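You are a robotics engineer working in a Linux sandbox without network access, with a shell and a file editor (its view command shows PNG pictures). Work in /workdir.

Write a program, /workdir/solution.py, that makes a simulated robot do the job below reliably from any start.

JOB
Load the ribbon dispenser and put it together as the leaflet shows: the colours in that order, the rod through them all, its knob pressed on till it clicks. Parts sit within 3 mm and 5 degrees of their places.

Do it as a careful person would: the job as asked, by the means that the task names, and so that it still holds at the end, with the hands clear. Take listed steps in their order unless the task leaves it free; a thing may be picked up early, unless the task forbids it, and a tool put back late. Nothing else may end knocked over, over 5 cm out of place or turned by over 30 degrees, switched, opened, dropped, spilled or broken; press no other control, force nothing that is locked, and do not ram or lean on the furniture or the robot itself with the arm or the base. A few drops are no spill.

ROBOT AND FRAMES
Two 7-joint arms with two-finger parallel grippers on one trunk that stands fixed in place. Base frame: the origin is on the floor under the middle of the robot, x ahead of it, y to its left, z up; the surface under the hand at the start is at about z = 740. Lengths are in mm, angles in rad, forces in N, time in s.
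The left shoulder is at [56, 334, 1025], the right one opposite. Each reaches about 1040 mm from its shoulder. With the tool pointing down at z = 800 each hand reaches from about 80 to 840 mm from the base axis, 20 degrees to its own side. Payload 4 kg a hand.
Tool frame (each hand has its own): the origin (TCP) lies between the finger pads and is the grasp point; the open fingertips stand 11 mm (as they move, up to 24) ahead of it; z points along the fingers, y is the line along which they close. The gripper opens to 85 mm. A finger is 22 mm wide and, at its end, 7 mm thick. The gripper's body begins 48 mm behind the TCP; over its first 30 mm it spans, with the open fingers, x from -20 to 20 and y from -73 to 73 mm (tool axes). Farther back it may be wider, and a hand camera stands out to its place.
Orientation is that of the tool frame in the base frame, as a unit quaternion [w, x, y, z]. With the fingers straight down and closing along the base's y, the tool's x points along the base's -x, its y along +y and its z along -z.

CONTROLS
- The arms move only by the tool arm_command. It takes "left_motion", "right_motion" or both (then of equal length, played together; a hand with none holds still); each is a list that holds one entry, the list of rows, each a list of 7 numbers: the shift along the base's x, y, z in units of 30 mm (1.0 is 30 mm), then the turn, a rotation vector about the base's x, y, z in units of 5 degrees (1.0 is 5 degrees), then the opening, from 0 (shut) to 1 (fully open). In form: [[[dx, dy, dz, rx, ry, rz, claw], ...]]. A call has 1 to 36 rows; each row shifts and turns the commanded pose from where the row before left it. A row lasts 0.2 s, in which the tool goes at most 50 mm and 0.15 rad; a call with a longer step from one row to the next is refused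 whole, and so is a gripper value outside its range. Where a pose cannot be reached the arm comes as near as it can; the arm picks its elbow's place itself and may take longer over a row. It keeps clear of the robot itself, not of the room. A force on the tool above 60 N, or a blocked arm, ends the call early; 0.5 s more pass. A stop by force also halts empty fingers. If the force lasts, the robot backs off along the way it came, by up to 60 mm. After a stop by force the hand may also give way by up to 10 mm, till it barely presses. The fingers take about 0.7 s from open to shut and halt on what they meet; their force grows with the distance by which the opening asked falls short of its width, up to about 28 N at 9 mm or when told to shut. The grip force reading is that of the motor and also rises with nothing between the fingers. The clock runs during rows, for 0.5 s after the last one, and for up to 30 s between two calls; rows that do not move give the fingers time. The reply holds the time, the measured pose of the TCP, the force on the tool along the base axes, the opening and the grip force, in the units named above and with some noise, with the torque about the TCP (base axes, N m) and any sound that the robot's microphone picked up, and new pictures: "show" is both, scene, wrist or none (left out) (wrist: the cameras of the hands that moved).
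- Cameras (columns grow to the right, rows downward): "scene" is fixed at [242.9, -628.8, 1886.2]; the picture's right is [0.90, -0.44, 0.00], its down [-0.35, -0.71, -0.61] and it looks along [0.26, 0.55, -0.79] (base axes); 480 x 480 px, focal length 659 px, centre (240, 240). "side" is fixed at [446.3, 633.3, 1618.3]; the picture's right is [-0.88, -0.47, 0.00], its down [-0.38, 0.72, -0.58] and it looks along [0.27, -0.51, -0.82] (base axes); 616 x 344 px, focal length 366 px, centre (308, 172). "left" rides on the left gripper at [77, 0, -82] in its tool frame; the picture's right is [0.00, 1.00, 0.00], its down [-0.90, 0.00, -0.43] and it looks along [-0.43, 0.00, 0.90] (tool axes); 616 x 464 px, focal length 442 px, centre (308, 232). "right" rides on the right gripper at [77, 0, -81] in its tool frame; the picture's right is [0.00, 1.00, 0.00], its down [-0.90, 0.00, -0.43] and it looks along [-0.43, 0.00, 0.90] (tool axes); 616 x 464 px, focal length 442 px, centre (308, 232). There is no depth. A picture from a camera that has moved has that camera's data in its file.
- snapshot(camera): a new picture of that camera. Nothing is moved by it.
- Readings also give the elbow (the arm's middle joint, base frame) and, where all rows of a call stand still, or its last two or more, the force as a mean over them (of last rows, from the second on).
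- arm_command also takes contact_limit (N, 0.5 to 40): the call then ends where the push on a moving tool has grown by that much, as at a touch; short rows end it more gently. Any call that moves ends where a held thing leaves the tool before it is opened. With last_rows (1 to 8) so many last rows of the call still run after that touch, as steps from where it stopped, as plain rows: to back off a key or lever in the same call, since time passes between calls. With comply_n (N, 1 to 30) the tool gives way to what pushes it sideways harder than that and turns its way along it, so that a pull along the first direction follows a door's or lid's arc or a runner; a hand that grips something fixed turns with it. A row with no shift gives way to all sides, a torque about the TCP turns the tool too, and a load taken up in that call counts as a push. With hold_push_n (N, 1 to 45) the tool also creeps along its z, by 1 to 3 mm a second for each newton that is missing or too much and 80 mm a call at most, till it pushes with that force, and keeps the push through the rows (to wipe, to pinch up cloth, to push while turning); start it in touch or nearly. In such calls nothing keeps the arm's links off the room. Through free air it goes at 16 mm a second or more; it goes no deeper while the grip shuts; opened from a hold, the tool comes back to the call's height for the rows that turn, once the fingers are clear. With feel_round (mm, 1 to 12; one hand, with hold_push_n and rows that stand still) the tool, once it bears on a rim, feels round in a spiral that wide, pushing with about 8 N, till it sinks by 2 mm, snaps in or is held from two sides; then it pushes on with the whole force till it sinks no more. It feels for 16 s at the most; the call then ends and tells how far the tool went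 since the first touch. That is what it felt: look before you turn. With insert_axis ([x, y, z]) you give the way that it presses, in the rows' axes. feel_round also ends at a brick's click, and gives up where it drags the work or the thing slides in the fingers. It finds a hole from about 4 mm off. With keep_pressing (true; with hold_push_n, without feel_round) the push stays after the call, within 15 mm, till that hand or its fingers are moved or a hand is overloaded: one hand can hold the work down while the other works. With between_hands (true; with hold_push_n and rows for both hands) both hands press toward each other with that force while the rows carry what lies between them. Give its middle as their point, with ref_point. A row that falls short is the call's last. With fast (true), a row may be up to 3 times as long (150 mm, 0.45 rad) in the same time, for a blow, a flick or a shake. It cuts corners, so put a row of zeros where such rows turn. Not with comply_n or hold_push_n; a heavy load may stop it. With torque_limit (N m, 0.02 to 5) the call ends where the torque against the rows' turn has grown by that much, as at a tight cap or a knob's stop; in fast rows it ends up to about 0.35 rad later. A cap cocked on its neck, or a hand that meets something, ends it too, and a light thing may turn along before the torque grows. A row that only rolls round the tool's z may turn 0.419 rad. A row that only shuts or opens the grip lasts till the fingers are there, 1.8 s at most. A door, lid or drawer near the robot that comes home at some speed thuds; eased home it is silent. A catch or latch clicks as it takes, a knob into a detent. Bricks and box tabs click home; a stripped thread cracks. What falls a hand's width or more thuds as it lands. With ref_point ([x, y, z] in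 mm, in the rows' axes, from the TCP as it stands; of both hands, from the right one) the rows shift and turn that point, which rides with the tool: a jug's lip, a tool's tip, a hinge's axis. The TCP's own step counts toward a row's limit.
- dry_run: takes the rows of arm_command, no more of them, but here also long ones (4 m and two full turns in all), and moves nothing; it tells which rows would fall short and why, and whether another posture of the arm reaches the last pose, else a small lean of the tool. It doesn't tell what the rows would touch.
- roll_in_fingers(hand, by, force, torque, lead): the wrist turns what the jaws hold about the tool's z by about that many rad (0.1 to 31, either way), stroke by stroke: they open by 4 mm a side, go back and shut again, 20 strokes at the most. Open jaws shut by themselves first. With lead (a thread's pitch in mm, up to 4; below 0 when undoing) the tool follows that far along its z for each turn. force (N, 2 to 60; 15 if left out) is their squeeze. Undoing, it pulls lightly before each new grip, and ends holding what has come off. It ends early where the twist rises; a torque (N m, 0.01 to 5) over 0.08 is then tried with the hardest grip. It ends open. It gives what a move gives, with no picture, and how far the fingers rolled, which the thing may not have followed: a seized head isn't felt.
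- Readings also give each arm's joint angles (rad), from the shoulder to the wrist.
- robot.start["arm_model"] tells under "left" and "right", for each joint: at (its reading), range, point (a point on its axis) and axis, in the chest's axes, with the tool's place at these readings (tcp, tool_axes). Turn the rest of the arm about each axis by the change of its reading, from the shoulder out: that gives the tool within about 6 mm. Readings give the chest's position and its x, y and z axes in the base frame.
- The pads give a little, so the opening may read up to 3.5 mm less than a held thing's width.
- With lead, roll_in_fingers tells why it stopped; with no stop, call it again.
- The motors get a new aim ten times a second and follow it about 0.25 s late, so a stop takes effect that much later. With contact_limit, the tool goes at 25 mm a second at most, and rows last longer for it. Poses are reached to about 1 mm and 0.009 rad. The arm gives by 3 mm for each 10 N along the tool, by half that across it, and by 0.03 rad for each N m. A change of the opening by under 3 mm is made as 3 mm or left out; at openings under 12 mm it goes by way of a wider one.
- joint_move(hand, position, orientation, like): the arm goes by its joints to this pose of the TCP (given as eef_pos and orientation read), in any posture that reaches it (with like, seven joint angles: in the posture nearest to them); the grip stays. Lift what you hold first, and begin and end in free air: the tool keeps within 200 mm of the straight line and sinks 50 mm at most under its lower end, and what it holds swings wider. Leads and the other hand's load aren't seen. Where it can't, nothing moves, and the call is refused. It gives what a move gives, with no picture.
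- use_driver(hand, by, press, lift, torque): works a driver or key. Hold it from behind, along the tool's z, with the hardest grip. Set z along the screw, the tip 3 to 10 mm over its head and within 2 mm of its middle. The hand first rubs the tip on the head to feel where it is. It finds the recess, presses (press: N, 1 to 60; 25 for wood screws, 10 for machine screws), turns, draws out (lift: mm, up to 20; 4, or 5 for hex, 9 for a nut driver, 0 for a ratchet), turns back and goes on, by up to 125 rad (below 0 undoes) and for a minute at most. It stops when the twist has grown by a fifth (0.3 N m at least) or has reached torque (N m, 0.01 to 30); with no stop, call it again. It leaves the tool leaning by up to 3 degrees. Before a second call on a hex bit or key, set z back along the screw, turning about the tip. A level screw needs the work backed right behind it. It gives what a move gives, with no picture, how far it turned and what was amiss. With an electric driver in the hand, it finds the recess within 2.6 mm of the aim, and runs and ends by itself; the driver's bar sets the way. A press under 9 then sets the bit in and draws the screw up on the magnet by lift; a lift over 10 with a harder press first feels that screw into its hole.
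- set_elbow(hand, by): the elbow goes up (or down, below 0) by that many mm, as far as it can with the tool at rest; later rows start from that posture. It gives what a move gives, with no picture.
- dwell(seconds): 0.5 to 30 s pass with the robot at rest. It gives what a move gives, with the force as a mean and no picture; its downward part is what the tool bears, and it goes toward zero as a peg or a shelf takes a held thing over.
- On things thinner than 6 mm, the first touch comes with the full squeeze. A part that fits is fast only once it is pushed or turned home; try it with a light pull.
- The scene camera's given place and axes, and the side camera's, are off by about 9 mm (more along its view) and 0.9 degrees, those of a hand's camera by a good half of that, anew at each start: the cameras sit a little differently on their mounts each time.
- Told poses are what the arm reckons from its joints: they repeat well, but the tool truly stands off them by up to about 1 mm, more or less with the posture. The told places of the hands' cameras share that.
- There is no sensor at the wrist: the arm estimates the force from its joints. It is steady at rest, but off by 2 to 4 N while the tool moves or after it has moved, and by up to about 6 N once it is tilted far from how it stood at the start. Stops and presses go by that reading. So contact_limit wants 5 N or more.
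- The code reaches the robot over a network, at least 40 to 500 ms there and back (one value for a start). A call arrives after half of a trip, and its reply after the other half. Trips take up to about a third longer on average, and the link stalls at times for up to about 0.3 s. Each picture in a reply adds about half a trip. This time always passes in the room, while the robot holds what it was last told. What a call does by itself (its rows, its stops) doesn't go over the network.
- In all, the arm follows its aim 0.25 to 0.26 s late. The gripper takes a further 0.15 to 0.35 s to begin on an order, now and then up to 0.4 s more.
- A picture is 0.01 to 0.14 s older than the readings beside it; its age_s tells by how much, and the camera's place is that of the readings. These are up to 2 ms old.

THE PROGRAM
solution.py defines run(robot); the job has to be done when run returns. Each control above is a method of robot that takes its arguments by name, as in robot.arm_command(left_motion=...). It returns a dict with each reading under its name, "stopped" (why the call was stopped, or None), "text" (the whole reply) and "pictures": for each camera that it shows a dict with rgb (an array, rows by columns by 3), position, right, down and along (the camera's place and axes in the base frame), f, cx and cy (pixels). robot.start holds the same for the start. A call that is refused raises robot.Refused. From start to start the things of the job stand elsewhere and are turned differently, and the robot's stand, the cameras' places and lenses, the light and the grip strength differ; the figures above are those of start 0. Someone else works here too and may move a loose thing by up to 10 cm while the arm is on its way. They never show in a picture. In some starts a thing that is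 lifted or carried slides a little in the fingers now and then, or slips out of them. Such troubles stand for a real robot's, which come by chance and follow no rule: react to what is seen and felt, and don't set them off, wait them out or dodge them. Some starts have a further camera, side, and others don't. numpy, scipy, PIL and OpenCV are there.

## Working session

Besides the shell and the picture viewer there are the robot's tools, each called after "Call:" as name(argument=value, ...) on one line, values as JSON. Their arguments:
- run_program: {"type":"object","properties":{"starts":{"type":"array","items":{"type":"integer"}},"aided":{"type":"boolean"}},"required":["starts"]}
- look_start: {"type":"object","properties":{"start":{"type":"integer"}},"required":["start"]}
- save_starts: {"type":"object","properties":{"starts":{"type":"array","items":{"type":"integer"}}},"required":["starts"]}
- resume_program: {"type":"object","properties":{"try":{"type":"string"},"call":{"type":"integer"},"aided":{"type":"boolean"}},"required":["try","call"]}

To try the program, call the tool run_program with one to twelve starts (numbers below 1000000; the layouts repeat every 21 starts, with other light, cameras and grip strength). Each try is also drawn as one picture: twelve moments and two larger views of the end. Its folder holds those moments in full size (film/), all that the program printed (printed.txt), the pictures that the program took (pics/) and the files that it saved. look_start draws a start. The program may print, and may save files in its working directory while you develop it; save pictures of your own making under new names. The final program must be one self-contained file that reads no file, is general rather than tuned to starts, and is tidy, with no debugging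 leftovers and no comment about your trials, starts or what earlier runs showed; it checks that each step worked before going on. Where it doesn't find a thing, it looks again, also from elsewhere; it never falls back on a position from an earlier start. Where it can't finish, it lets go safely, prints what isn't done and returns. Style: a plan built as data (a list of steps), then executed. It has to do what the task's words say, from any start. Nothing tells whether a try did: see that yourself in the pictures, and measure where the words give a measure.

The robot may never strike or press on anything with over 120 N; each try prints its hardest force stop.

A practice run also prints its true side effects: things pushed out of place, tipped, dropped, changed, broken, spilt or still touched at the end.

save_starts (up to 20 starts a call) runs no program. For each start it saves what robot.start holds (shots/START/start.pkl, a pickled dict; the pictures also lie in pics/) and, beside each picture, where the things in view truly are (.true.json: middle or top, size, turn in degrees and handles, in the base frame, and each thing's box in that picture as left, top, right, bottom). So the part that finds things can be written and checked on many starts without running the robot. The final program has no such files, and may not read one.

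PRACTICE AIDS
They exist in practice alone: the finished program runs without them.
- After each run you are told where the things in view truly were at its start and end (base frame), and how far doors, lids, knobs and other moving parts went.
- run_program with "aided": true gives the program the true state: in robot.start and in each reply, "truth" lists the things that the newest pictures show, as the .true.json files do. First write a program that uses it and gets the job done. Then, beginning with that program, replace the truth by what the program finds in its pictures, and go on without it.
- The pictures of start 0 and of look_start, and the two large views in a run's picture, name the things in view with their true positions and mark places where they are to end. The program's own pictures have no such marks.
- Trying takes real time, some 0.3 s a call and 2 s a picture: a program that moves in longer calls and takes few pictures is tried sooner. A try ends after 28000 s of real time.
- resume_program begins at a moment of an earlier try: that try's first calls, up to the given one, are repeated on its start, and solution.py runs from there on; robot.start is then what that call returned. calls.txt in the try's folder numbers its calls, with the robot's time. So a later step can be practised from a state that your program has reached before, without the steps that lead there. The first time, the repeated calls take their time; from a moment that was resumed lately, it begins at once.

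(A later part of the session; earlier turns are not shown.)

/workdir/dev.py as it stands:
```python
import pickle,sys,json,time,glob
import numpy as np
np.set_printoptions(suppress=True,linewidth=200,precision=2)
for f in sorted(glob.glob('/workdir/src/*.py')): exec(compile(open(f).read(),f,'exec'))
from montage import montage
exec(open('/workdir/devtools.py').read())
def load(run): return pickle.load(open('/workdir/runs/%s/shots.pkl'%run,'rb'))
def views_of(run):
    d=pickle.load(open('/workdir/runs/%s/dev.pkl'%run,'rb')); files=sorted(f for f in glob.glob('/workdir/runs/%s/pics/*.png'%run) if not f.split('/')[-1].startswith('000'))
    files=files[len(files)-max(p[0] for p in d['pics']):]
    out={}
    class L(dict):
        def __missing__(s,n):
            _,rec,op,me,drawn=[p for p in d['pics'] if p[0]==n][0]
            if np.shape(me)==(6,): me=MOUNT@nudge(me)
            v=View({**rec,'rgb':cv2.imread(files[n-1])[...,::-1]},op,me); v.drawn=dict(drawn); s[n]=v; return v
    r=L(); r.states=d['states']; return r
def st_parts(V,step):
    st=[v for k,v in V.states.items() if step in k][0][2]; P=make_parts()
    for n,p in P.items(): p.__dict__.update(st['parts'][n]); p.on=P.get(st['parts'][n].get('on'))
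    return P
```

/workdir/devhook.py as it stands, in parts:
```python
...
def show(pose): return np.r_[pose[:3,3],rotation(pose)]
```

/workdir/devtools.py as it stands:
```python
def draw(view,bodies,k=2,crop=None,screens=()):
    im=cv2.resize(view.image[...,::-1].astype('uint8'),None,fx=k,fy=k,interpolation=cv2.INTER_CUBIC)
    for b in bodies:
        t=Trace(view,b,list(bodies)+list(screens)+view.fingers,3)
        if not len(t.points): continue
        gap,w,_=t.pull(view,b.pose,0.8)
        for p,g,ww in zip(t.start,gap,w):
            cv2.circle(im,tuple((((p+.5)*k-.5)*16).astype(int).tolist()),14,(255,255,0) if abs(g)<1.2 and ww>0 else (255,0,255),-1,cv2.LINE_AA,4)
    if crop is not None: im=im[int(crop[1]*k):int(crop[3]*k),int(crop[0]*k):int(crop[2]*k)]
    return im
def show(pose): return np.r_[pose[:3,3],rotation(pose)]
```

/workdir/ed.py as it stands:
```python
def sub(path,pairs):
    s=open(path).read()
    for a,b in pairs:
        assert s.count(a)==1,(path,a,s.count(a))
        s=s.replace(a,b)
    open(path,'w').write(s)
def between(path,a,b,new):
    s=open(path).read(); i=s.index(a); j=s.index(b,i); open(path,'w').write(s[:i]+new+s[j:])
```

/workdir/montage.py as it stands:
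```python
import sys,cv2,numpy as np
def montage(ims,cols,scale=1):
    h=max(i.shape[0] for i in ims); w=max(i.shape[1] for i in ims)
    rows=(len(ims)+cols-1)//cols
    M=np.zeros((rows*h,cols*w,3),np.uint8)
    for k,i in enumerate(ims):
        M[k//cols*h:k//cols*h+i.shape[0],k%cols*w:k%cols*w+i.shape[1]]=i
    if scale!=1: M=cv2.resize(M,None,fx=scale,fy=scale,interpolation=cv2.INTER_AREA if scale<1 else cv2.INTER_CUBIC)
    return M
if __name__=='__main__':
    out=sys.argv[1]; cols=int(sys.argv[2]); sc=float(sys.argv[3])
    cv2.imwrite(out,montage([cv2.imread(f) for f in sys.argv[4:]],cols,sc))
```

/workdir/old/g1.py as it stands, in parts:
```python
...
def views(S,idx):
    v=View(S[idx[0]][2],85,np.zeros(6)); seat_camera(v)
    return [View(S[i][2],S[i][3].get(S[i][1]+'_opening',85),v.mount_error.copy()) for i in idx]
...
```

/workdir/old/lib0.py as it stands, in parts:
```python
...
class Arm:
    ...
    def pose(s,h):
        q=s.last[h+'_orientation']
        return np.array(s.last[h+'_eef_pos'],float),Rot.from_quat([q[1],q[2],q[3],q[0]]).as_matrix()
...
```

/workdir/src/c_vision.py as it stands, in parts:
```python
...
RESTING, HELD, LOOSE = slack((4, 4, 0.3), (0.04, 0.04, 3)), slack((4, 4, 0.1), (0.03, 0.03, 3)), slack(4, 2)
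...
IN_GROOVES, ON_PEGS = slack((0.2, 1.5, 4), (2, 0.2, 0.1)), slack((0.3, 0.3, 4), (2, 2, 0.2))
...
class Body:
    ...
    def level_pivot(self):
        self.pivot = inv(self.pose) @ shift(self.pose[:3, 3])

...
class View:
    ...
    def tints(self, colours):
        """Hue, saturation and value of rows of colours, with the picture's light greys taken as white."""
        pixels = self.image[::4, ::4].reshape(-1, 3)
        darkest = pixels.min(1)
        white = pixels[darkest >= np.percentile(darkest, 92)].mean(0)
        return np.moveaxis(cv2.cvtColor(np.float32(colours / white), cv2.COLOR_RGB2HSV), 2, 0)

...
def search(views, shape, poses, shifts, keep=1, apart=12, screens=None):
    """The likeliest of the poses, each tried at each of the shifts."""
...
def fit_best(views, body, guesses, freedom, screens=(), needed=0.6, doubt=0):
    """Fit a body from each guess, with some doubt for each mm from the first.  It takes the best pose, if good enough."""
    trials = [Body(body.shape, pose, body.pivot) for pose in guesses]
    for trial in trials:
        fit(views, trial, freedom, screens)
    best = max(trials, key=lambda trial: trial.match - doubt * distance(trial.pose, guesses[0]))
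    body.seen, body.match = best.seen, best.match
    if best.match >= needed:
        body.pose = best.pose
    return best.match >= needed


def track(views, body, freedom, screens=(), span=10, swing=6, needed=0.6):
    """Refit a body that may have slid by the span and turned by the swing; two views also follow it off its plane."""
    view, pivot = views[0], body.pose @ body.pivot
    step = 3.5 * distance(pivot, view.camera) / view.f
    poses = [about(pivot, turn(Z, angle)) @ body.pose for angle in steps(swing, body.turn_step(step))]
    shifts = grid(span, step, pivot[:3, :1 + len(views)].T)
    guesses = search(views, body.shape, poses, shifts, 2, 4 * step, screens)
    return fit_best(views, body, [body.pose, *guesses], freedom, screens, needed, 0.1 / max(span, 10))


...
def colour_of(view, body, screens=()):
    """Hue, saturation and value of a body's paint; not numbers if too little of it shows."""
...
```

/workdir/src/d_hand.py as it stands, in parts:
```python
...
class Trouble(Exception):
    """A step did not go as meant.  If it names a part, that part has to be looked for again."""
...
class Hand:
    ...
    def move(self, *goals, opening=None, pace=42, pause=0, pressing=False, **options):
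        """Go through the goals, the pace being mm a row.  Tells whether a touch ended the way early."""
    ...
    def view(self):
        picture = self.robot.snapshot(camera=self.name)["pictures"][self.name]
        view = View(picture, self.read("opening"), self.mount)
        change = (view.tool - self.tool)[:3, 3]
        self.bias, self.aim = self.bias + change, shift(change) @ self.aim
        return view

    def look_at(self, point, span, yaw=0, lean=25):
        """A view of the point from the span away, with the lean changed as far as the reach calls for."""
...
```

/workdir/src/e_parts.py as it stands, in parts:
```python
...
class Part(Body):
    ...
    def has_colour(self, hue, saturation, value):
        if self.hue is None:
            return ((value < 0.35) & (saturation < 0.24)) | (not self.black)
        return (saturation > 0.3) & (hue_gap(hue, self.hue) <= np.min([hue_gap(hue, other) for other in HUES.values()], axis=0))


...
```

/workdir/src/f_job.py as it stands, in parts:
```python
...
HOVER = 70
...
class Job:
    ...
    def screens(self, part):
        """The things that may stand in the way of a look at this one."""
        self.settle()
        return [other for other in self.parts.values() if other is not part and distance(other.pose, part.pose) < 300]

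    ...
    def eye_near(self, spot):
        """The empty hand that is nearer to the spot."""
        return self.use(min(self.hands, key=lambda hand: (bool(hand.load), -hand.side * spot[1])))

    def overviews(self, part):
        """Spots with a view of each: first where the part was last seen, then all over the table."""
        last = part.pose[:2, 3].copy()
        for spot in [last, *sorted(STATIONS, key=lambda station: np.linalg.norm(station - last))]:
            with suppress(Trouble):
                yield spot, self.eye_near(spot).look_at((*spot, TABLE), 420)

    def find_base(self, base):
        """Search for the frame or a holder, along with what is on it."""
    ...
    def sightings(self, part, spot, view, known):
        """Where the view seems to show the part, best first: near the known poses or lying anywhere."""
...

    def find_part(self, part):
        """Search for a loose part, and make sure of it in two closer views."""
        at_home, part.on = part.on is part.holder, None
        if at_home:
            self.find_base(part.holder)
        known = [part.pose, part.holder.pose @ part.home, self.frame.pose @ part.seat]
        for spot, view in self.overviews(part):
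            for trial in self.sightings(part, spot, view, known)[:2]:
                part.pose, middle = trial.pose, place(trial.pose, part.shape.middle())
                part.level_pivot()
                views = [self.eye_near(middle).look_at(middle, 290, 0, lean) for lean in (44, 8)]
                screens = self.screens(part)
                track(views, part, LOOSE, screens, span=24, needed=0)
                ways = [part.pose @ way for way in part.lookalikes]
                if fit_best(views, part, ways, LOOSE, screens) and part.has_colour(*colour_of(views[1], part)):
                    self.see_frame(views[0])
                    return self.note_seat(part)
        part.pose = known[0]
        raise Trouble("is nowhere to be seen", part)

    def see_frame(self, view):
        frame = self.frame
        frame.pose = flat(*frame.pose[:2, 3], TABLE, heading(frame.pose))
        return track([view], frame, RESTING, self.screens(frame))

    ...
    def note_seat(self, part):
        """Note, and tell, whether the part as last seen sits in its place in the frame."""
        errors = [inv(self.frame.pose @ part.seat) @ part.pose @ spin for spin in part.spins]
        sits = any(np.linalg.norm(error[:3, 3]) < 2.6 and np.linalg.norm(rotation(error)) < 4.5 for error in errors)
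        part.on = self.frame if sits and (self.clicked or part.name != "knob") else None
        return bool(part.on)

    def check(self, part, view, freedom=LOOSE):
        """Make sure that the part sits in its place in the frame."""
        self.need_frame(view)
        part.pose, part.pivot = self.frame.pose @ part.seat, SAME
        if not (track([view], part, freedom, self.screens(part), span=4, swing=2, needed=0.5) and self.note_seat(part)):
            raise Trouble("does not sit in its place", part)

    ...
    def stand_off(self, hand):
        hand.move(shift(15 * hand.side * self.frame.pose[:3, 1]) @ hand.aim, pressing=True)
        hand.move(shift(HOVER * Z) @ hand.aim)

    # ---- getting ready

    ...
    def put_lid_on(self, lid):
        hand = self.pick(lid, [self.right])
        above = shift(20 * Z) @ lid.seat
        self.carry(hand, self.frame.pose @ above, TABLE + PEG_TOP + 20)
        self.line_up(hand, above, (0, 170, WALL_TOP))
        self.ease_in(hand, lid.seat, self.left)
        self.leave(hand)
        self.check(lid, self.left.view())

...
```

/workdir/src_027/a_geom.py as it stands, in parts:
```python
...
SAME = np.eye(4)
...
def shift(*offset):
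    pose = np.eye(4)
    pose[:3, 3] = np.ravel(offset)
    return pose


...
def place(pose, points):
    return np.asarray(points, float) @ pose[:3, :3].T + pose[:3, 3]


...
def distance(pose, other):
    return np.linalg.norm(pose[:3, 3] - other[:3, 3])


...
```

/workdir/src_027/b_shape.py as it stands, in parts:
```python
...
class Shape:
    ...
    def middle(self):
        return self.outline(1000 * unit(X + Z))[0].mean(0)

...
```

```bash
cd /workdir && python - <<'E'
from ed import *
sub('src/f_job.py',[
('''        screens = self.screens(part)
        if not track([view], seen, RESTING, screens, needed=0.45):
            raise Trouble("is not where it was", part)
        part.on, part.pose, goal = None, seen.pose, seen.pose @ grip
        fit_best([view], part, [seen.pose @ way for way in part.lookalikes], LOOSE, screens)
''','''        if not track([view], seen, RESTING, self.screens(part), needed=0.45, ways=part.lookalikes):
            raise Trouble("is not where it was", part)
        part.on, part.pose, goal = None, seen.pose, seen.pose @ grip
        if seen.pose[:3, 1] @ pose[:3, 1] < 0:
            raise Trouble(f"the {part.name} lies the other way round")
'''),
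('''                screens = self.screens(part)
                track(views, part, LOOSE, screens, span=24, needed=0)
                ways = [part.pose @ way for way in part.lookalikes]
                if fit_best(views, part, ways, LOOSE, screens) and part.has_colour(*colour_of(views[1], part)):
''','''                if (track(views, part, LOOSE, self.screens(part), span=24, ways=part.lookalikes)
                        and part.has_colour(*colour_of(views[1], part))):
'''),
("self.check(lid, self.left.view())","self.check(lid, self.left.view(), ON_PEGS)"),
("self.frame.pose[:3, 1]) @ hand.aim, pressing=True)\n        hand.move(shift(HOVER * Z) @ hand.aim)\n\n    # ---- getting","self.frame.pose[:3, 1]) @ hand.aim, contact_limit=20)\n        hand.move(shift(HOVER * Z) @ hand.aim)\n\n    # ---- getting"),
])
sub('src/c_vision.py',[
('''    best = max(trials, key=lambda trial: trial.match - doubt * distance(trial.pose, guesses[0]))
''','''    middle = body.shape.middle()
    best = max(trials, key=lambda trial: trial.match - doubt * np.linalg.norm(place(trial.pose - guesses[0], middle)))
'''),
('span=10, swing=6, needed=0.6):','span=10, swing=6, needed=0.6, ways=(SAME,)):'),
('''    guesses = search(views, body.shape, poses, shifts, 2, 4 * step, screens)
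    return fit_best(views, body, [body.pose, *guesses], freedom''','''    guesses = [body.pose, *search(views, body.shape, poses, shifts, 2, 4 * step, screens)]
    return fit_best(views, body, [guess @ way for way, guess in product(ways, guesses)], freedom'''),
])
E
sed -n '235,262p;376,440p' runs/027_start2/log.txt | grep -E 'view|fit|==' | sed -E 's/ +/ /g; s/bias.*//' | cut -c1-120
```

```text
== recover press the knob on#175
 view p36 r 
 view p37 r 
 view p38 r 
 fit p38 knob FAIL m0.51 n256 [386.21 -93.54 748.29 80.13 45.88 48.62] moved [ 0. 0. 0. 0. -0. 0.]
 view p39 l 
 view p40 r 
 view p41 r 
 fit p41 knob OK m0.65 n263 [387.16 -84.81 751.24 -0.41 -3.32 173.75] moved [-0.15 -0.95 -2.43 -0.06 0. 1.21]
 fit p41 frame OK m0.81 n436 [503.13 -4.96 739.78 -0.01 0. 0.27] moved [ 1.11 0.7 -0.22 -0.01 0. -0.1 ]
== press the knob on (call 194, t440)
 view p42 l 
 fit p42 knob OK m0.67 n120 [386.05 -87.6 751.26 -0.4 -3.33 174.33] moved [ 0.8 2.9 0.14 -0. -0.02 0.58]
== recover press the knob on#266
== press the knob on (call 268, t580)
 view p44 l 
 fit p44 knob FAIL m0.38 n91 [499.16 112.98 779.11 0.1 -0.18 0.44] moved [-0. 0. 0. -0. 0. 0.]
== recover press the knob on#271
 view p45 l 
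 view p46 l 
 view p47 l 
 fit p47 knob OK m0.69 n225 [ 527.88 127.78 767.54 -0.01 2.67 -179.69] moved [-8.37 -0.14 12.17 -1.26 -0. 0.04]
 fit p47 frame OK m0.81 n459 [504.85 -7.52 740.02 -0.01 0.01 0.35] moved [ 2.42 -1.51 0.02 -0.01 0.01 -0.07]
== press the knob on (call 279, t606)
 view p48 l 
 fit p48 knob FAIL m0.00 n0 [ 527.88 127.78 767.54 -0.01 2.67 -179.69] moved [0. 0. 0. 0. 0. 0.]
== recover press the knob on#281
 view p49 l 
 view p50 l 
 view p51 l 
 fit p51 knob OK m0.89 n244 [519.8 109.26 786.39 0.32 0.01 0.12] moved [ 1. -1. -0.38 -0.25 0. 0.15]
 fit p51 frame OK m0.77 n562 [504.41 -7.84 739.72 -0.01 0.02 0.29] moved [-0.45 -0.31 -0.28 -0.01 0.02 -0.05]
== press the knob on (call 289, t630)
 view p52 l 
 fit p52 knob FAIL m0.40 n86 [519.8 109.26 786.39 0.32 0.01 0.12] moved [-0. 0. 0. -0. -0. -0.]
== recover press the knob on#291
 view p53 l 
 view p54 l 
 view p55 l 
 fit p55 knob OK m0.90 n256 [ 496.5 145.22 739.36 24.48 -114.35 -113.68] moved [-0. -3.2 -2.84 2.6 0. 0.02]
 fit p55 frame OK m0.85 n452 [504.35 -7.48 739.66 -0.01 0.01 0.3 ] moved [-0.05 0.36 -0.34 -0.01 0.01 0.01]
== press the knob on (call 299, t655)
 view p56 l 
 fit p56 knob OK m0.74 n125 [495.85 145.3 739.53 40.58 101.71 101.31] moved [ 0.53 0.17 -0.39 -0. 0.03 0. ]
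```

```bash
cd /workdir && cat > t3.py <<'E'
from dev import *
V=views_of('027_start2')
class J(Job):
    def __init__(s,P): s.parts=P; s.frame=P['frame']
ims=[]
for n,step,spot in ((36,'#175',(394,-16)),(45,'#271',(499,113)),(49,'#281',(527,127)),(53,'#291',(519,109))):
    P=st_parts(V,step); j=J(P); k=P['knob']; k.on=None; v=V[n]
    known=[k.pose,k.holder.pose@k.home,j.frame.pose@k.seat]
    t=time.time(); S=j.sightings(k,np.array(k.pose[:2,3]),v,known); print(n,'t %.1f'%(time.time()-t))
    for s in S[:5]: print('  ',show(s.pose),'%.2f'%s.match,colour_of(v,s))
    m=np.float32(k.has_colour(*v.tints(cv2.blur(v.image,(5,5)))))
    im=v.image[...,::-1].astype('uint8').copy(); im[m>0]=(0,0,255); ims.append(im)
cv2.imwrite('v/a.png',np.vstack([np.hstack(ims[:2]),np.hstack(ims[2:])]))
E
python t3.py
```

```text
36 t 1.2
   [386.2  -85.22 753.64   0.02  -1.54 178.38] 0.71 [17.    0.02  0.25]
   [386.21 -93.54 748.29  80.13  45.88  48.62] 0.64 [301.85   0.01   0.26]
   [281.3   19.55 754.93  -0.31   0.16 -44.93] 0.46 [11.4   0.09  0.34]
   [241.13  10.94 755.64  -2.79   1.21 -47.21] 0.43 [273.57   0.03   0.28]
45 t 0.9
   [496.56 147.64 742.37  -1.11 125.04 129.36] 0.77 [166.68   0.12   0.3 ]
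   [ 496.31  146.98  762.61  -12.52 -123.26  119.3 ] 0.68 [166.14   0.11   0.3 ]
   [314.2   95.54 756.7    0.05  -0.02 -47.61] 0.50 [323.37   0.02   0.24]
   [298.41 105.89 755.03  -0.42   0.09 -23.68] 0.50 [326.05   0.03   0.22]
49 t 0.9
   [495.64 147.17 742.78  90.64  -9.01  -9.42] 0.83 [174.4    0.16   0.3 ]
   [504.81 148.57 755.21  -0.19  -0.23  97.94] 0.78 [162.8    0.14   0.3 ]
   [495.55 147.16 761.88 -88.89  -9.51   9.75] 0.71 [171.91   0.09   0.3 ]
   [320.52 132.09 754.87   0.37   3.43 169.37] 0.62 [271.28   0.02   0.23]
   [322.77 111.69 753.26  -1.1    0.11 -10.8 ] 0.43 [283.55   0.02   0.23]
53 t 0.9
   [ 495.38  147.69  742.67   23.9  -111.54 -116.04] 0.79 [169.69   0.18   0.31]
   [495.65 147.15 762.34 -65.59  75.11 -71.74] 0.68 [172.14   0.15   0.31]
   [486.28 148.21 756.07  -0.22   0.23 -95.07] 0.44 [149.24   0.21   0.3 ]
   [310.6  101.76 755.35  -1.14   0.23 -24.  ] 0.52 [243.78   0.02   0.23]
   [323.62  98.46 755.2    0.03  -0.   -10.67] 0.49 [268.9    0.01   0.23]
```

View /workdir/v/a.png

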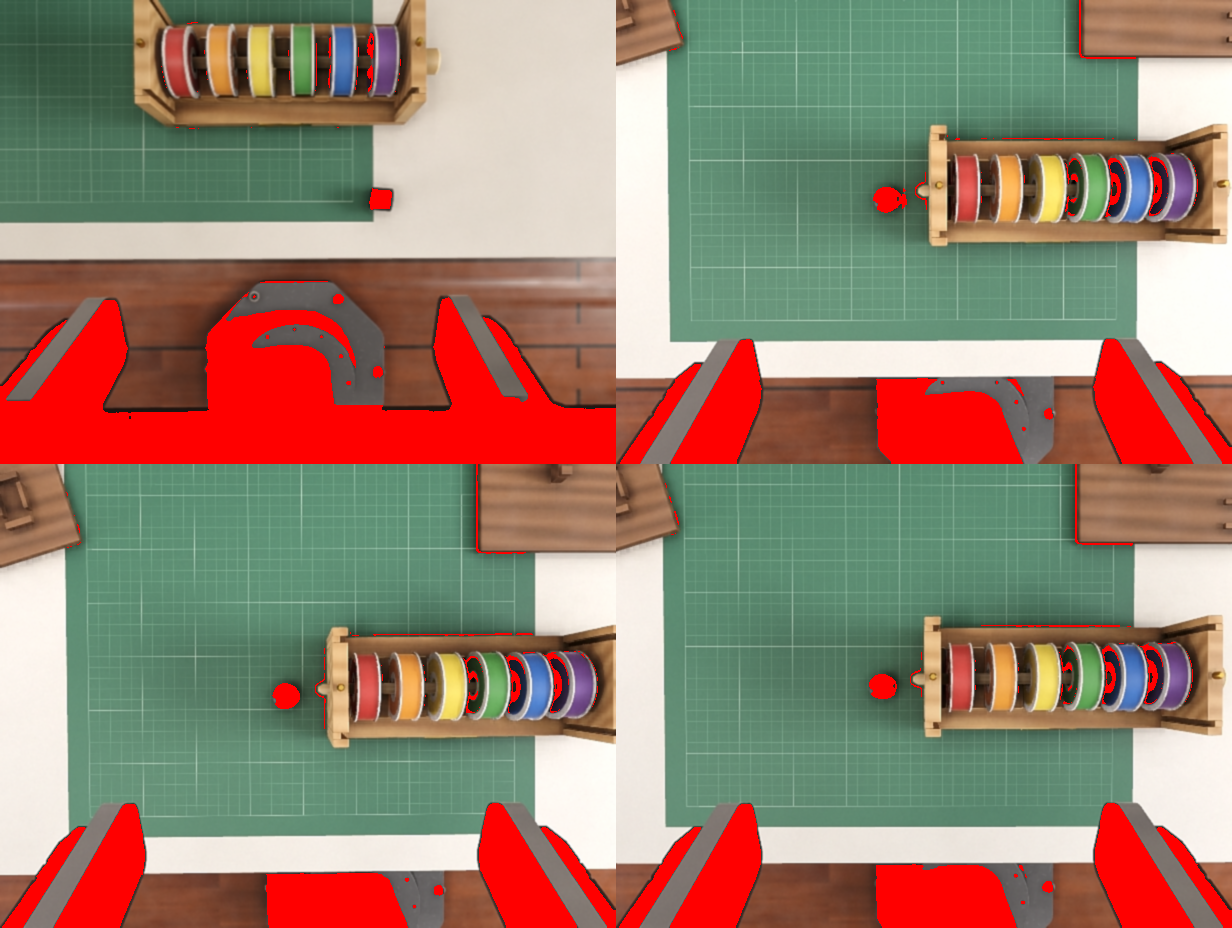

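```bash
cd /workdir && python - <<'E'
from ed import *
sub('src/e_parts.py',[("((value < 0.35) & (saturation < 0.24)) | (not self.black)","(value + saturation < 0.58) | (not self.black)")])
between('src/f_job.py','    def find_part','    def see_frame','''    def confirm(self, part, pose):
        """Whether two closer views show the part at about this pose; then it takes the pose that they show."""
        part.pose, middle = pose, place(pose, part.shape.middle())
        part.level_pivot()
        with suppress(Trouble):
            views = [self.eye_near(middle).look_at(middle, 290, 0, lean) for lean in (44, 8)]
            self.see_frame(views[0])
            return (track(views, part, LOOSE, self.screens(part), span=24, ways=part.lookalikes)
                    and part.has_colour(*colour_of(views[1], part)))
        return False

    def find_part(self, part):
        """Search for a loose part."""
        at_home, part.on = part.on is part.holder, None
        if at_home:
            self.find_base(part.holder)
        known = [part.pose, part.holder.pose @ part.home, self.frame.pose @ part.seat]
        for spot, view in self.overviews(part):
            if any(self.confirm(part, trial.pose) for trial in self.sightings(part, spot, view, known)[:2]):
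                return self.note_seat(part)
        part.pose = known[0]
        raise Trouble("is nowhere to be seen", part)

''')
E
python t3.py | head -8; python build.py
```

```text
36 t 1.3
   [375.54 -93.18 758.22   1.82  -2.   -95.46] 0.77 [66.83  0.03  0.47]
   [386.2  -85.22 753.64   0.02  -1.54 178.38] 0.71 [17.    0.02  0.25]
   [395.45 -95.73 755.65  -1.64  -1.5   84.48] 0.72 [29.76  0.04  0.49]
   [386.21 -93.54 748.29  80.13  45.88  48.62] 0.64 [301.85   0.01   0.26]
45 t 1.0
   [496.56 147.64 742.37  -1.11 125.04 129.36] 0.77 [166.68   0.12   0.3 ]
   [ 496.31  146.98  762.61  -12.52 -123.26  119.3 ] 0.68 [166.14   0.11   0.3 ]
1428 lines
```

Call:
run_program(starts=[14,15,16,17,18,19,20,9,12])

```text
start 14: the program ran to its end; ended at 546 s after 289 calls; force stops 0; side effects: none; picture: runs/028_start14/film.png
truly, at the start (base frame, mm): dispenser frame middle [674.0, 80.0, 782.0], turned -121.0 degrees; ribbon reel middle [721.0, 426.0, 777.0], turned 177.0 degrees; ribbon reel middle [626.0, 366.0, 777.0], turned 177.0 degrees; ribbon reel middle [718.0, 361.0, 777.0], turned 177.0 degrees; ribbon reel middle [633.0, 496.0, 777.0], turned 177.0 degrees; ribbon reel middle [725.0, 491.0, 777.0], turned 177.0 degrees; ribbon reel middle [630.0, 431.0, 777.0], turned 177.0 degrees; back panel middle [804.0, 422.0, 781.0], turned -93.0 degrees; notched guide middle [705.0, -225.0, 766.0], turned -90.0 degrees; reel rod middle [656.0, -225.0, 764.0], turned 0.0 degrees; dispenser lid middle [788.0, -225.0, 773.0], turned -90.0 degrees; end knob middle [605.0, -225.0, 759.0], turned 180.0 degrees; rod board middle [710.0, -225.0, 752.0], turned -90.0 degrees; reel rack middle [704.0, 427.0, 752.0], turned -93.0 degrees
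truly, at the end (base frame, mm): dispenser frame middle [499.0, -5.0, 782.0], turned -90.0 degrees; ribbon reel middle [499.0, 80.0, 781.0], turned -180.0 degrees; ribbon reel middle [498.0, 47.0, 781.0], turned 0.0 degrees; ribbon reel middle [499.0, 13.0, 781.0], turned -180.0 degrees; ribbon reel middle [500.0, -22.0, 781.0], turned 0.0 degrees; ribbon reel middle [499.0, -56.0, 781.0], turned 0.0 degrees; ribbon reel middle [500.0, -90.0, 781.0], turned 0.0 degrees; back panel middle [536.0, -4.0, 785.0], turned -90.0 degrees; notched guide middle [462.0, -5.0, 770.0], turned -90.0 degrees; reel rod middle [498.0, -8.0, 780.0], turned 0.0 degrees; dispenser lid middle [498.0, -4.0, 831.0], turned -90.0 degrees; end knob middle [498.0, 120.0, 780.0], turned 0.0 degrees; reel rack middle [705.0, 426.0, 752.0], turned -93.0 degrees; rod board middle [710.0, -225.0, 752.0], turned -90.0 degrees
[p58 c276] put the lid on: the lid does not sit in its place
The dispenser is loaded and put together.
calls 289 pics 61 clock 546 real 705

start 15: the program ran to its end; ended at 743 s after 397 calls; force stops 0; side effects: none; picture: runs/028_start15/film.png
truly, at the start (base frame, mm): dispenser frame middle [656.0, 69.0, 782.0], turned -93.0 degrees; ribbon reel middle [693.0, 347.0, 777.0], turned -174.0 degrees; ribbon reel middle [608.0, 272.0, 777.0], turned -174.0 degrees; ribbon reel middle [700.0, 282.0, 777.0], turned -174.0 degrees; ribbon reel middle [594.0, 401.0, 777.0], turned -174.0 degrees; ribbon reel middle [685.0, 411.0, 777.0], turned -174.0 degrees; ribbon reel middle [601.0, 336.0, 777.0], turned -174.0 degrees; back panel middle [775.0, 356.0, 781.0], turned -84.0 degrees; notched guide middle [707.0, -261.0, 766.0], turned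 -92.0 degrees; reel rod middle [658.0, -260.0, 764.0], turned -2.0 degrees; dispenser lid middle [790.0, -263.0, 773.0], turned -92.0 degrees; end knob middle [607.0, -258.0, 759.0], turned 178.0 degrees; reel rack middle [676.0, 345.0, 752.0], turned -84.0 degrees
truly, at the end (base frame, mm): dispenser frame middle [501.0, 10.0, 782.0], turned -90.0 degrees; ribbon reel middle [500.0, 95.0, 781.0], turned 0.0 degrees; ribbon reel middle [500.0, 62.0, 781.0], turned 0.0 degrees; ribbon reel middle [501.0, 28.0, 781.0], turned -180.0 degrees; ribbon reel middle [501.0, -7.0, 781.0], turned 180.0 degrees; ribbon reel middle [500.0, -40.0, 781.0], turned 0.0 degrees; ribbon reel middle [501.0, -74.0, 781.0], turned 0.0 degrees; back panel middle [538.0, 11.0, 785.0], turned -90.0 degrees; notched guide middle [464.0, 10.0, 770.0], turned -90.0 degrees; reel rod middle [500.0, 6.0, 780.0], turned 0.0 degrees; dispenser lid middle [501.0, 11.0, 831.0], turned -90.0 degrees; end knob middle [500.0, 135.0, 780.0], turned -180.0 degrees; reel rack middle [676.0, 344.0, 752.0], turned -83.0 degrees; rod board middle [712.0, -261.0, 752.0], turned -92.0 degrees
[p34 c161] press the knob on: the knob slipped out of the fingers
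[p38 c176] press the knob on: the knob lies the other way round
[p39 c183] press the knob on: the knob is not free to be gripped
[p44 c252] press the knob on: the knob did not click
The dispenser is loaded and put together.
calls 397 pics 76 clock 743 real 1079

start 16: the program ran to its end; ended at 683 s after 291 calls; force stops 0; side effects: none; picture: runs/028_start16/film.png
truly, at the start (base frame, mm): dispenser frame middle [643.0, -6.0, 782.0], turned -79.0 degrees; ribbon reel middle [693.0, 326.0, 777.0], turned -178.0 degrees; ribbon reel middle [603.0, 259.0, 777.0], turned -178.0 degrees; ribbon reel middle [695.0, 261.0, 777.0], turned -178.0 degrees; ribbon reel middle [599.0, 389.0, 777.0], turned -178.0 degrees; ribbon reel middle [691.0, 391.0, 777.0], turned -178.0 degrees; ribbon reel middle [601.0, 324.0, 777.0], turned -178.0 degrees; back panel middle [776.0, 328.0, 781.0], turned -88.0 degrees; notched guide middle [657.0, -349.0, 766.0], turned -92.0 degrees; reel rod middle [607.0, -348.0, 764.0], turned -2.0 degrees; dispenser lid middle [740.0, -352.0, 773.0], turned -92.0 degrees; end knob middle [556.0, -346.0, 759.0], turned 178.0 degrees; reel rack middle [676.0, 326.0, 752.0], turned -88.0 degrees
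truly, at the end (base frame, mm): dispenser frame middle [452.0, -13.0, 782.0], turned -89.0 degrees; ribbon reel middle [449.0, 73.0, 781.0], turned 1.0 degrees; ribbon reel middle [450.0, 38.0, 781.0], turned 1.0 degrees; ribbon reel middle [451.0, 4.0, 781.0], turned -179.0 degrees; ribbon reel middle [452.0, -30.0, 781.0], turned -179.0 degrees; ribbon reel middle [452.0, -64.0, 781.0], turned 1.0 degrees; ribbon reel middle [452.0, -98.0, 781.0], turned 1.0 degrees; back panel middle [488.0, -12.0, 785.0], turned -89.0 degrees; notched guide middle [415.0, -14.0, 770.0], turned -89.0 degrees; reel rod middle [451.0, -17.0, 780.0], turned 1.0 degrees; dispenser lid middle [452.0, -13.0, 831.0], turned -89.0 degrees; end knob middle [448.0, 111.0, 780.0], turned 1.0 degrees; rod board middle [662.0, -350.0, 752.0], turned -92.0 degrees; reel rack middle [677.0, 325.0, 752.0], turned -88.0 degrees
The dispenser is loaded and put together.
calls 291 pics 55 clock 683 real 878

start 17: the program ran to its end; ended at 605 s after 284 calls; force stops 0; side effects: none; picture: runs/028_start17/film.png
truly, at the start (base frame, mm): dispenser frame middle [713.0, 91.0, 782.0], turned -99.0 degrees; ribbon reel middle [745.0, 405.0, 777.0], turned -173.0 degrees; ribbon reel middle [662.0, 329.0, 777.0], turned -173.0 degrees; ribbon reel middle [753.0, 341.0, 777.0], turned -173.0 degrees; ribbon reel middle [645.0, 458.0, 777.0], turned -173.0 degrees; ribbon reel middle [736.0, 469.0, 777.0], turned -173.0 degrees; ribbon reel middle [654.0, 393.0, 777.0], turned -173.0 degrees; back panel middle [827.0, 416.0, 781.0], turned -83.0 degrees; notched guide middle [755.0, -225.0, 766.0], turned -90.0 degrees; reel rod middle [706.0, -225.0, 764.0], turned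 0.0 degrees; dispenser lid middle [838.0, -225.0, 773.0], turned -90.0 degrees; end knob middle [655.0, -225.0, 759.0], turned 180.0 degrees; reel rack middle [728.0, 403.0, 752.0], turned -83.0 degrees
truly, at the end (base frame, mm): dispenser frame middle [500.0, -4.0, 782.0], turned -90.0 degrees; ribbon reel middle [500.0, 81.0, 781.0], turned -180.0 degrees; ribbon reel middle [500.0, 46.0, 781.0], turned 180.0 degrees; ribbon reel middle [501.0, 13.0, 781.0], turned -179.0 degrees; ribbon reel middle [501.0, -21.0, 781.0], turned 180.0 degrees; ribbon reel middle [501.0, -55.0, 781.0], turned -180.0 degrees; ribbon reel middle [501.0, -90.0, 781.0], turned -180.0 degrees; back panel middle [537.0, -3.0, 785.0], turned -90.0 degrees; notched guide middle [463.0, -5.0, 770.0], turned -90.0 degrees; reel rod middle [499.0, -8.0, 780.0], turned 0.0 degrees; dispenser lid middle [500.0, -4.0, 831.0], turned -90.0 degrees; end knob middle [499.0, 121.0, 780.0], turned 180.0 degrees; reel rack middle [728.0, 402.0, 752.0], turned -83.0 degrees; rod board middle [760.0, -225.0, 752.0], turned -90.0 degrees
The dispenser is loaded and put together.
calls 284 pics 58 clock 605 real 755

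start 18: the program ran to its end; ended at 548 s after 277 calls; force stops 0; side effects: none; picture: runs/028_start18/film.png
truly, at the start (base frame, mm): dispenser frame middle [690.0, 35.0, 782.0], turned -112.0 degrees; ribbon reel middle [761.0, 387.0, 777.0], turned -162.0 degrees; ribbon reel middle [693.0, 297.0, 777.0], turned -162.0 degrees; ribbon reel middle [780.0, 325.0, 777.0], turned -162.0 degrees; ribbon reel middle [653.0, 421.0, 777.0], turned -162.0 degrees; ribbon reel middle [741.0, 449.0, 777.0], turned -162.0 degrees; ribbon reel middle [673.0, 359.0, 777.0], turned -162.0 degrees; back panel middle [840.0, 412.0, 781.0], turned -72.0 degrees; notched guide middle [755.0, -275.0, 766.0], turned -90.0 degrees; reel rod middle [706.0, -275.0, 764.0], turned 0.0 degrees; dispenser lid middle [838.0, -275.0, 773.0], turned -90.0 degrees; end knob middle [655.0, -275.0, 759.0], turned 180.0 degrees; rod board middle [760.0, -275.0, 752.0], turned -90.0 degrees; reel rack middle [745.0, 382.0, 752.0], turned -72.0 degrees
truly, at the end (base frame, mm): dispenser frame middle [501.0, -4.0, 782.0], turned -91.0 degrees; ribbon reel middle [501.0, 81.0, 781.0], turned -1.0 degrees; ribbon reel middle [502.0, 47.0, 781.0], turned -1.0 degrees; ribbon reel middle [502.0, 14.0, 781.0], turned -1.0 degrees; ribbon reel middle [502.0, -21.0, 781.0], turned 179.0 degrees; ribbon reel middle [501.0, -55.0, 781.0], turned 180.0 degrees; ribbon reel middle [501.0, -88.0, 781.0], turned 179.0 degrees; back panel middle [538.0, -4.0, 785.0], turned -91.0 degrees; notched guide middle [464.0, -4.0, 770.0], turned -91.0 degrees; reel rod middle [500.0, -7.0, 780.0], turned -1.0 degrees; dispenser lid middle [501.0, -4.0, 831.0], turned -91.0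 degrees; end knob middle [502.0, 121.0, 780.0], turned -1.0 degrees; reel rack middle [744.0, 382.0, 752.0], turned -73.0 degrees; rod board middle [760.0, -275.0, 752.0], turned -90.0 degrees
The dispenser is loaded and put together.
calls 277 pics 56 clock 548 real 693

start 19: the program ran to its end; ended at 615 s after 282 calls; force stops 0; side effects: none; picture: runs/028_start19/film.png
truly, at the start (base frame, mm): dispenser frame middle [640.0, 75.0, 782.0], turned -91.0 degrees; ribbon reel middle [694.0, 415.0, 777.0], turned 175.0 degrees; ribbon reel middle [596.0, 359.0, 777.0], turned 175.0 degrees; ribbon reel middle [688.0, 350.0, 777.0], turned 175.0 degrees; ribbon reel middle [609.0, 488.0, 777.0], turned 175.0 degrees; ribbon reel middle [700.0, 480.0, 777.0], turned 175.0 degrees; ribbon reel middle [602.0, 424.0, 777.0], turned 175.0 degrees; back panel middle [776.0, 407.0, 781.0], turned -95.0 degrees; notched guide middle [711.0, -235.0, 766.0], turned -90.0 degrees; reel rod middle [662.0, -236.0, 764.0], turned 0.0 degrees; dispenser lid middle [794.0, -235.0, 773.0], turned -90.0 degrees; end knob middle [611.0, -236.0, 759.0], turned -180.0 degrees; reel rack middle [677.0, 417.0, 752.0], turned -95.0 degrees
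truly, at the end (base frame, mm): dispenser frame middle [500.0, -5.0, 782.0], turned -90.0 degrees; ribbon reel middle [501.0, 80.0, 781.0], turned -180.0 degrees; ribbon reel middle [500.0, 46.0, 781.0], turned -180.0 degrees; ribbon reel middle [501.0, 11.0, 781.0], turned -179.0 degrees; ribbon reel middle [501.0, -22.0, 781.0], turned -180.0 degrees; ribbon reel middle [500.0, -56.0, 781.0], turned -180.0 degrees; ribbon reel middle [501.0, -91.0, 781.0], turned 0.0 degrees; back panel middle [537.0, -4.0, 785.0], turned -90.0 degrees; notched guide middle [463.0, -6.0, 770.0], turned -90.0 degrees; reel rod middle [499.0, -9.0, 780.0], turned 0.0 degrees; dispenser lid middle [499.0, -4.0, 831.0], turned -90.0 degrees; end knob middle [499.0, 120.0, 780.0], turned -180.0 degrees; reel rack middle [678.0, 416.0, 752.0], turned -95.0 degrees; rod board middle [716.0, -235.0, 752.0], turned -90.0 degrees
The dispenser is loaded and put together.
calls 282 pics 56 clock 615 real 752

start 20: the program ran to its end; ended at 559 s after 284 calls; force stops 0; side effects: none; picture: runs/028_start20/film.png
truly, at the start (base frame, mm): dispenser frame middle [657.0, 69.0, 782.0], turned -72.0 degrees; ribbon reel middle [704.0, 383.0, 777.0], turned 170.0 degrees; ribbon reel middle [602.0, 335.0, 777.0], turned 170.0 degrees; ribbon reel middle [693.0, 319.0, 777.0], turned 170.0 degrees; ribbon reel middle [625.0, 463.0, 777.0], turned 170.0 degrees; ribbon reel middle [715.0, 447.0, 777.0], turned 170.0 degrees; ribbon reel middle [613.0, 399.0, 777.0], turned 170.0 degrees; back panel middle [786.0, 369.0, 781.0], turned -100.0 degrees; notched guide middle [705.0, -225.0, 766.0], turned -90.0 degrees; reel rod middle [656.0, -225.0, 764.0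], turned 0.0 degrees; dispenser lid middle [788.0, -225.0, 773.0], turned -90.0 degrees; end knob middle [605.0, -225.0, 759.0], turned 180.0 degrees; reel rack middle [687.0, 386.0, 752.0], turned -100.0 degrees; rod board middle [710.0, -225.0, 752.0], turned -90.0 degrees
truly, at the end (base frame, mm): dispenser frame middle [498.0, -2.0, 782.0], turned -90.0 degrees; ribbon reel middle [499.0, 83.0, 781.0], turned -180.0 degrees; ribbon reel middle [498.0, 49.0, 781.0], turned 0.0 degrees; ribbon reel middle [499.0, 15.0, 781.0], turned -180.0 degrees; ribbon reel middle [499.0, -19.0, 781.0], turned 180.0 degrees; ribbon reel middle [499.0, -52.0, 781.0], turned 180.0 degrees; ribbon reel middle [498.0, -87.0, 781.0], turned -180.0 degrees; back panel middle [535.0, -3.0, 785.0], turned -90.0 degrees; notched guide middle [461.0, -3.0, 770.0], turned -90.0 degrees; reel rod middle [498.0, -5.0, 780.0], turned 0.0 degrees; dispenser lid middle [499.0, -1.0, 831.0], turned -90.0 degrees; end knob middle [498.0, 123.0, 780.0], turned 180.0 degrees; reel rack middle [687.0, 386.0, 752.0], turned -100.0 degrees; rod board middle [710.0, -225.0, 752.0], turned -90.0 degrees
[p37 c194] slot in the guide: the guide slipped out of the fingers
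The dispenser is loaded and put together.
calls 284 pics 59 clock 559 real 694

start 9: the program ran to its end; ended at 740 s after 313 calls; force stops 0; side effects: none; picture: runs/028_start9/film.png
truly, at the start (base frame, mm): dispenser frame middle [642.0, -38.0, 782.0], turned -114.0 degrees; ribbon reel middle [696.0, 295.0, 777.0], turned 179.0 degrees; ribbon reel middle [603.0, 232.0, 777.0], turned 179.0 degrees; ribbon reel middle [695.0, 230.0, 777.0], turned 179.0 degrees; ribbon reel middle [605.0, 362.0, 777.0], turned 179.0 degrees; ribbon reel middle [697.0, 360.0, 777.0], turned 179.0 degrees; ribbon reel middle [604.0, 297.0, 777.0], turned 179.0 degrees; back panel middle [779.0, 294.0, 781.0], turned -91.0 degrees; notched guide middle [705.0, -325.0, 766.0], turned -90.0 degrees; reel rod middle [656.0, -325.0, 764.0], turned 0.0 degrees; dispenser lid middle [788.0, -325.0, 773.0], turned -90.0 degrees; end knob middle [605.0, -325.0, 759.0], turned 180.0 degrees; rod board middle [710.0, -325.0, 752.0], turned -90.0 degrees
truly, at the end (base frame, mm): dispenser frame middle [496.0, -4.0, 782.0], turned -91.0 degrees; ribbon reel middle [497.0, 81.0, 781.0], turned 179.0 degrees; ribbon reel middle [497.0, 47.0, 781.0], turned 180.0 degrees; ribbon reel middle [497.0, 13.0, 781.0], turned 179.0 degrees; ribbon reel middle [496.0, -21.0, 781.0], turned 180.0 degrees; ribbon reel middle [496.0, -55.0, 781.0], turned 180.0 degrees; ribbon reel middle [495.0, -90.0, 781.0], turned 180.0 degrees; back panel middle [532.0, -5.0, 785.0], turned -91.0 degrees; notched guide middle [459.0, -5.0, 770.0], turned -91.0 degrees; reel rod middle [495.0, -8.0, 780.0], turned -1.0 degrees; dispenser lid middle [497.0, 29.0, 833.0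], turned -97.0 degrees; end knob middle [496.0, 121.0, 780.0], turned -1.0 degrees; reel rack middle [681.0, 295.0, 752.0], turned -91.0 degrees; rod board middle [710.0, -325.0, 752.0], turned -90.0 degrees
[p39 c209] slot in the guide: the guide slipped out of the fingers
The dispenser is loaded and put together.
calls 313 pics 66 clock 740 real 902

start 12: the program ran to its end; ended at 719 s after 312 calls; force stops 0; side effects: none; picture: runs/028_start12/film.png
truly, at the start (base frame, mm): dispenser frame middle [697.0, 2.0, 782.0], turned -74.0 degrees; ribbon reel middle [739.0, 312.0, 777.0], turned -169.0 degrees; ribbon reel middle [662.0, 230.0, 777.0], turned -169.0 degrees; ribbon reel middle [752.0, 248.0, 777.0], turned -169.0 degrees; ribbon reel middle [636.0, 357.0, 777.0], turned -169.0 degrees; ribbon reel middle [726.0, 375.0, 777.0], turned -169.0 degrees; ribbon reel middle [649.0, 294.0, 777.0], turned -169.0 degrees; back panel middle [820.0, 328.0, 781.0], turned -79.0 degrees; notched guide middle [755.0, -325.0, 766.0], turned -90.0 degrees; reel rod middle [706.0, -325.0, 764.0], turned 0.0 degrees; dispenser lid middle [838.0, -325.0, 773.0], turned -90.0 degrees; end knob middle [655.0, -325.0, 759.0], turned 180.0 degrees
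truly, at the end (base frame, mm): dispenser frame middle [500.0, 0.0, 782.0], turned -90.0 degrees; ribbon reel middle [499.0, 84.0, 781.0], turned 180.0 degrees; ribbon reel middle [499.0, 50.0, 781.0], turned 180.0 degrees; ribbon reel middle [500.0, 18.0, 781.0], turned 180.0 degrees; ribbon reel middle [500.0, -18.0, 781.0], turned -180.0 degrees; ribbon reel middle [500.0, -50.0, 781.0], turned 180.0 degrees; ribbon reel middle [499.0, -85.0, 781.0], turned 0.0 degrees; back panel middle [619.0, 122.0, 750.0], turned -85.0 degrees; notched guide middle [462.0, 0.0, 770.0], turned -90.0 degrees; reel rod middle [499.0, -4.0, 780.0], turned 0.0 degrees; dispenser lid middle [839.0, -325.0, 773.0], turned -90.0 degrees; end knob middle [499.0, 125.0, 780.0], turned 180.0 degrees; reel rack middle [645.0, 308.0, 752.0], turned -79.0 degrees; rod board middle [761.0, -325.0, 752.0], turned -90.0 degrees
[p32 c152] lay the knob on the mat: the knob slipped out of the fingers
[p39 c176] lay the knob on the mat: the knob is not on the mat
[p55 c268] slot in the back panel: the panel slipped out of the fingers
[p58 c276] slot in the back panel: the panel cannot be gripped where it lies
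[p61 c284] slot in the back panel: the panel cannot be gripped where it lies
[p64 c292] slot in the back panel: the panel cannot be gripped where it lies
[p67 c300] slot in the back panel: the panel cannot be gripped where it lies
[p70 c308] slot in the back panel: the panel cannot be gripped where it lies
Not done: slot in the back panel; put the rack back; put the lid on
calls 312 pics 70 clock 719 real 860
```

```bash
cd /workdir && ./L 028_start9 "put the lid" 175; echo; ./L 028_start14 "put the lid" 175 | tail -12
```

```text
== put the lid on (call 279, t659)
 c280 t662 l n7 d[-189.5 54.6 7.5] r[0. 25. 0.] @ [430.2, 350.9, 1019.7] F [-1.4, -1.2, 0.2] o 85.1 
 c281 t667 r n12 d[358.6 25.1 -155.6] r[-0. -8. -0.1] @ [787.9, -324.0, 864.5] F [-0.5, -1.2, 0.6] o 40.0 
 fit p58 lid OK m0.89 n322 [790.39 -325.25 758.99 0.02 0.01 -0.05] moved [0.12 -0.33 -1.01 0.02 0.01 0.05]
 c283 t669 r n1 d[-0.3 -0.5 -36.7] @ [788.2, -324.6, 830.7] F [-1.8, -0.9, 1.8] o 40.0 
 c284 t671 r n5 d[-0.6 0. -36.3] r[0. 0.1 0.] @ [786.5, -325.3, 791.3] F [-0.2, -0.6, 0.7] o 40.0 {'cl': 8} 
 c285 t673 r n1 d[0. 0. 0.] @ [786.9, -325.0, 791.9] F [-0.3, -0.7, 1.4] o 21.8 
 c286 t675 r n6 d[0.1 -0.1 84.8] r[-0. -0.2 0.3] @ [787.3, -324.7, 876.3] F [0.9, 0.3, -1.6] o 21.8 
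 c287 t679 r n16 d[-292.1 321.2 -7.2] r[0. -0. -0.8] @ [494.4, -3.7, 869.2] F [-1.5, 0.4, -1.1] o 21.8 
 c288 t682 l n8 d[-28.5 -184.2 -49.4] r[-0. -40. -0.] @ [402.1, 167.0, 970.4] F [-1.4, 1.1, 0.5] o 85.1 
 c290 t684 l n1 d[0. 0. 0.] @ [402.2, 167.3, 970.4] F [-1.5, 1.2, 0.4] o 85.1 
 c291 t689 l n0 d[0. 0. 0.] @ [430.1, 349.9, 1019.3] F [-2.4, 1.1, 1.3] o 85.1 
 c292 t692 l n8 d[118.4 -184.2 -27.1] r[0. 8. 0.] @ [548.1, 165.5, 992.2] F [-0.8, 1.7, -1.2] o 85.1 
 fit p60 frame OK m0.74 n398 [497.76 -5.38 739.92 -0. -0. -0.54] moved [-0.53 -1.24 -0.08 -0. -0. 0.05]
 fit p60 lid FAIL m0.59 n349 [497.95 -4.07 836.29 0.02 -0.11 -0.34] moved [-0. -0. 0. 0. 0. -0.]
 fit p60 lid OK m0.77 n346 [488.08 -16.7 816.93 0.16 -0.98 -0.36] moved [-9.83 -12.7 -19.34 0.14 -0.88 -0.02]
 c294 t696 r n3 d[9.9 11.9 19.5] r[-0.1 0.9 0.1] @ [504.0, 8.3, 888.4] F [-0.9, 0.7, -0.5] o 21.8 
 c295 t699 l n9 d[-147.6 -0.7 -21.9] r[-0. -48. -0.] @ [400.5, 165.0, 971.2] F [0.2, -0.6, 0.2] o 85.1 
 c297 t703 l n9 d[146.8 -0.2 22.5] r[0. 48. 0.] @ [547.5, 164.5, 994.0] F [-1.3, 3.0, -0.3] o 85.1 
 fit p62 frame OK m0.70 n427 [497.76 -5.55 739.92 -0.01 0. -0.48] moved [0.25 -0.55 -0.08 -0.01 0. 0.06]
 fit p62 lid FAIL m0.67 n355 [496.87 -4.93 836.33 -0.08 -0.06 -0.26] moved [0. -0. 0. -0. 0. 0.]
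 fit p62 lid OK m0.69 n370 [486.27 -16.48 817.88 0.29 5.5 -0.43] moved [-10.57 -11.57 -18.45 0.35 5.56 -0.17]
 c299 t708 r n4 d[3.6 12.4 19.9] r[-0.4 -5.6 0.2] @ [508.2, 20.9, 908.5] F [-0.4, -1.1, -0.5] o 21.8 
 c300 t712 l n9 d[-146.9 0.3 -22.4] r[-0. -48. 0.] @ [400.3, 164.8, 971.0] F [-0.6, 1.5, 1.5] o 85.1 
 c302 t716 l n9 d[146.7 0.3 22.5] r[-0. 48. 0.] @ [547.9, 165.2, 993.2] F [-0.5, 0.4, -0.5] o 85.1 
 fit p64 frame OK m0.69 n429 [497.69 -5.64 739.93 -0.01 0. -0.49] moved [0.26 -1.01 -0.07 -0.01 0. -0.01]
 fit p64 lid FAIL m0.53 n379 [497.5 -4.48 836.59 -0.1 -0.02 0.01] moved [0. -0. 0. 0. 0. 0.]
 fit p64 lid OK m0.65 n397 [487.42 -15.36 826.13 0.23 15.55 -0.42] moved [-10.08 -10.86 -10.48 0.32 15.56 -0.42]
 c304 t723 r n10 d[-12.8 10.8 12.7] r[-0.4 -15.6 0.3] @ [495.4, 31.8, 922.0] F [-0.3, -3.2, -0.4] o 21.8 
 c305 t726 r n6 d[-0. -0. -20.] @ [495.2, 31.6, 901.8] F [0.7, -1.7, -0.9] o 21.8 {'cl': 7} 
 fit p65 frame OK m0.88 n368 [497.93 -4.87 739.91 0. -0. -0.33] moved [0.33 0.45 -0.09 0. -0. 0.16]
 fit p65 lid FAIL m0.60 n231 [497.5 -5.02 816.51 0.04 -0.08 -0.24] moved [0. 0. 0. -0. -0. 0.]
 fit p65 lid OK m0.60 n231 [497.07 -4.98 816.93 0.02 3.75 -0.3] moved [-0.42 0.04 0.42 -0.02 3.83 -0.06]
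 c307 t729 r n1 d[0. 0. 0.] @ [495.3, 31.7, 902.0] F [0.8, -1.7, 0.1] o 40.3 
 c308 t730 r n2 d[0. 0. 70.] @ [494.7, 32.1, 972.4] F [0.1, -0.9, 0.4] o 40.3 
 fit p66 frame OK m0.87 n374 [497.94 -4.95 739.89 -0. -0. -0.37] moved [0.01 -0.07 -0.11 -0. -0. -0.04]
 fit p66 lid OK m0.65 n270 [497.83 -4.67 816.77 0.84 3.96 -0.36] moved [-0.11 0.28 -0.12 0.82 3.97 0.01]

 c269 t504 l n9 d[146.7 -0. 22.6] r[0. 48. 0.] @ [547.7, 164.5, 994.4] F [-0.7, -0.2, -1.2] o 85.1 
 fit p56 frame OK m0.71 n413 [499.08 -5.34 739.79 -0.01 0. 0.21] moved [0.08 0.09 -0.21 -0.01 0. -0.12]
 fit p56 lid OK m0.85 n323 [498.51 -4.97 838.15 0.06 -0.98 0.31] moved [-0.33 0.25 0.81 0.07 -0.86 0.08]
 c271 t506 r n1 d[0.6 0.1 -1.5] r[-0.1 0.9 -0.2] @ [495.4, -4.4, 868.9] F [1.7, 2.2, -0.9] o 21.4 
 c272 t508 r n5 d[-0. -0. -20.] @ [496.8, -3.7, 850.1] F [2.6, 1.8, 2.8] o 21.4 {'cl': 7} 
 fit p57 frame OK m0.89 n369 [498.33 -5.25 739.86 -0.02 0. 0.27] moved [-0.49 -0.11 -0.14 -0.02 0. 0.06]
 fit p57 lid OK m0.95 n175 [497.57 -4.74 817.74 -0.05 -0.05 0.3] moved [-2.51 0. -0.57 -0. 0.14 -0.]
 c274 t509 r n1 d[0. 0. 0.] @ [495.8, -4.4, 848.9] F [2.2, 1.2, 0.3] o 39.9 
 c275 t510 r n2 d[0. 0. 70.] @ [495.4, -4.3, 918.9] F [1.2, 1.8, -0.8] o 39.9 
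 fit p58 frame OK m0.89 n366 [498.04 -5.38 739.8 -0.01 0. 0.31] moved [-0.29 -0.13 -0.2 -0.01 0. 0.04]
 fit p58 lid OK m0.92 n266 [495.82 -5.25 814.8 1. 1.05 -0.43] moved [-2.23 0.13 -2.01 1.01 1.04 -0.73]
!! TROUBLE the lid does not sit in its place
```

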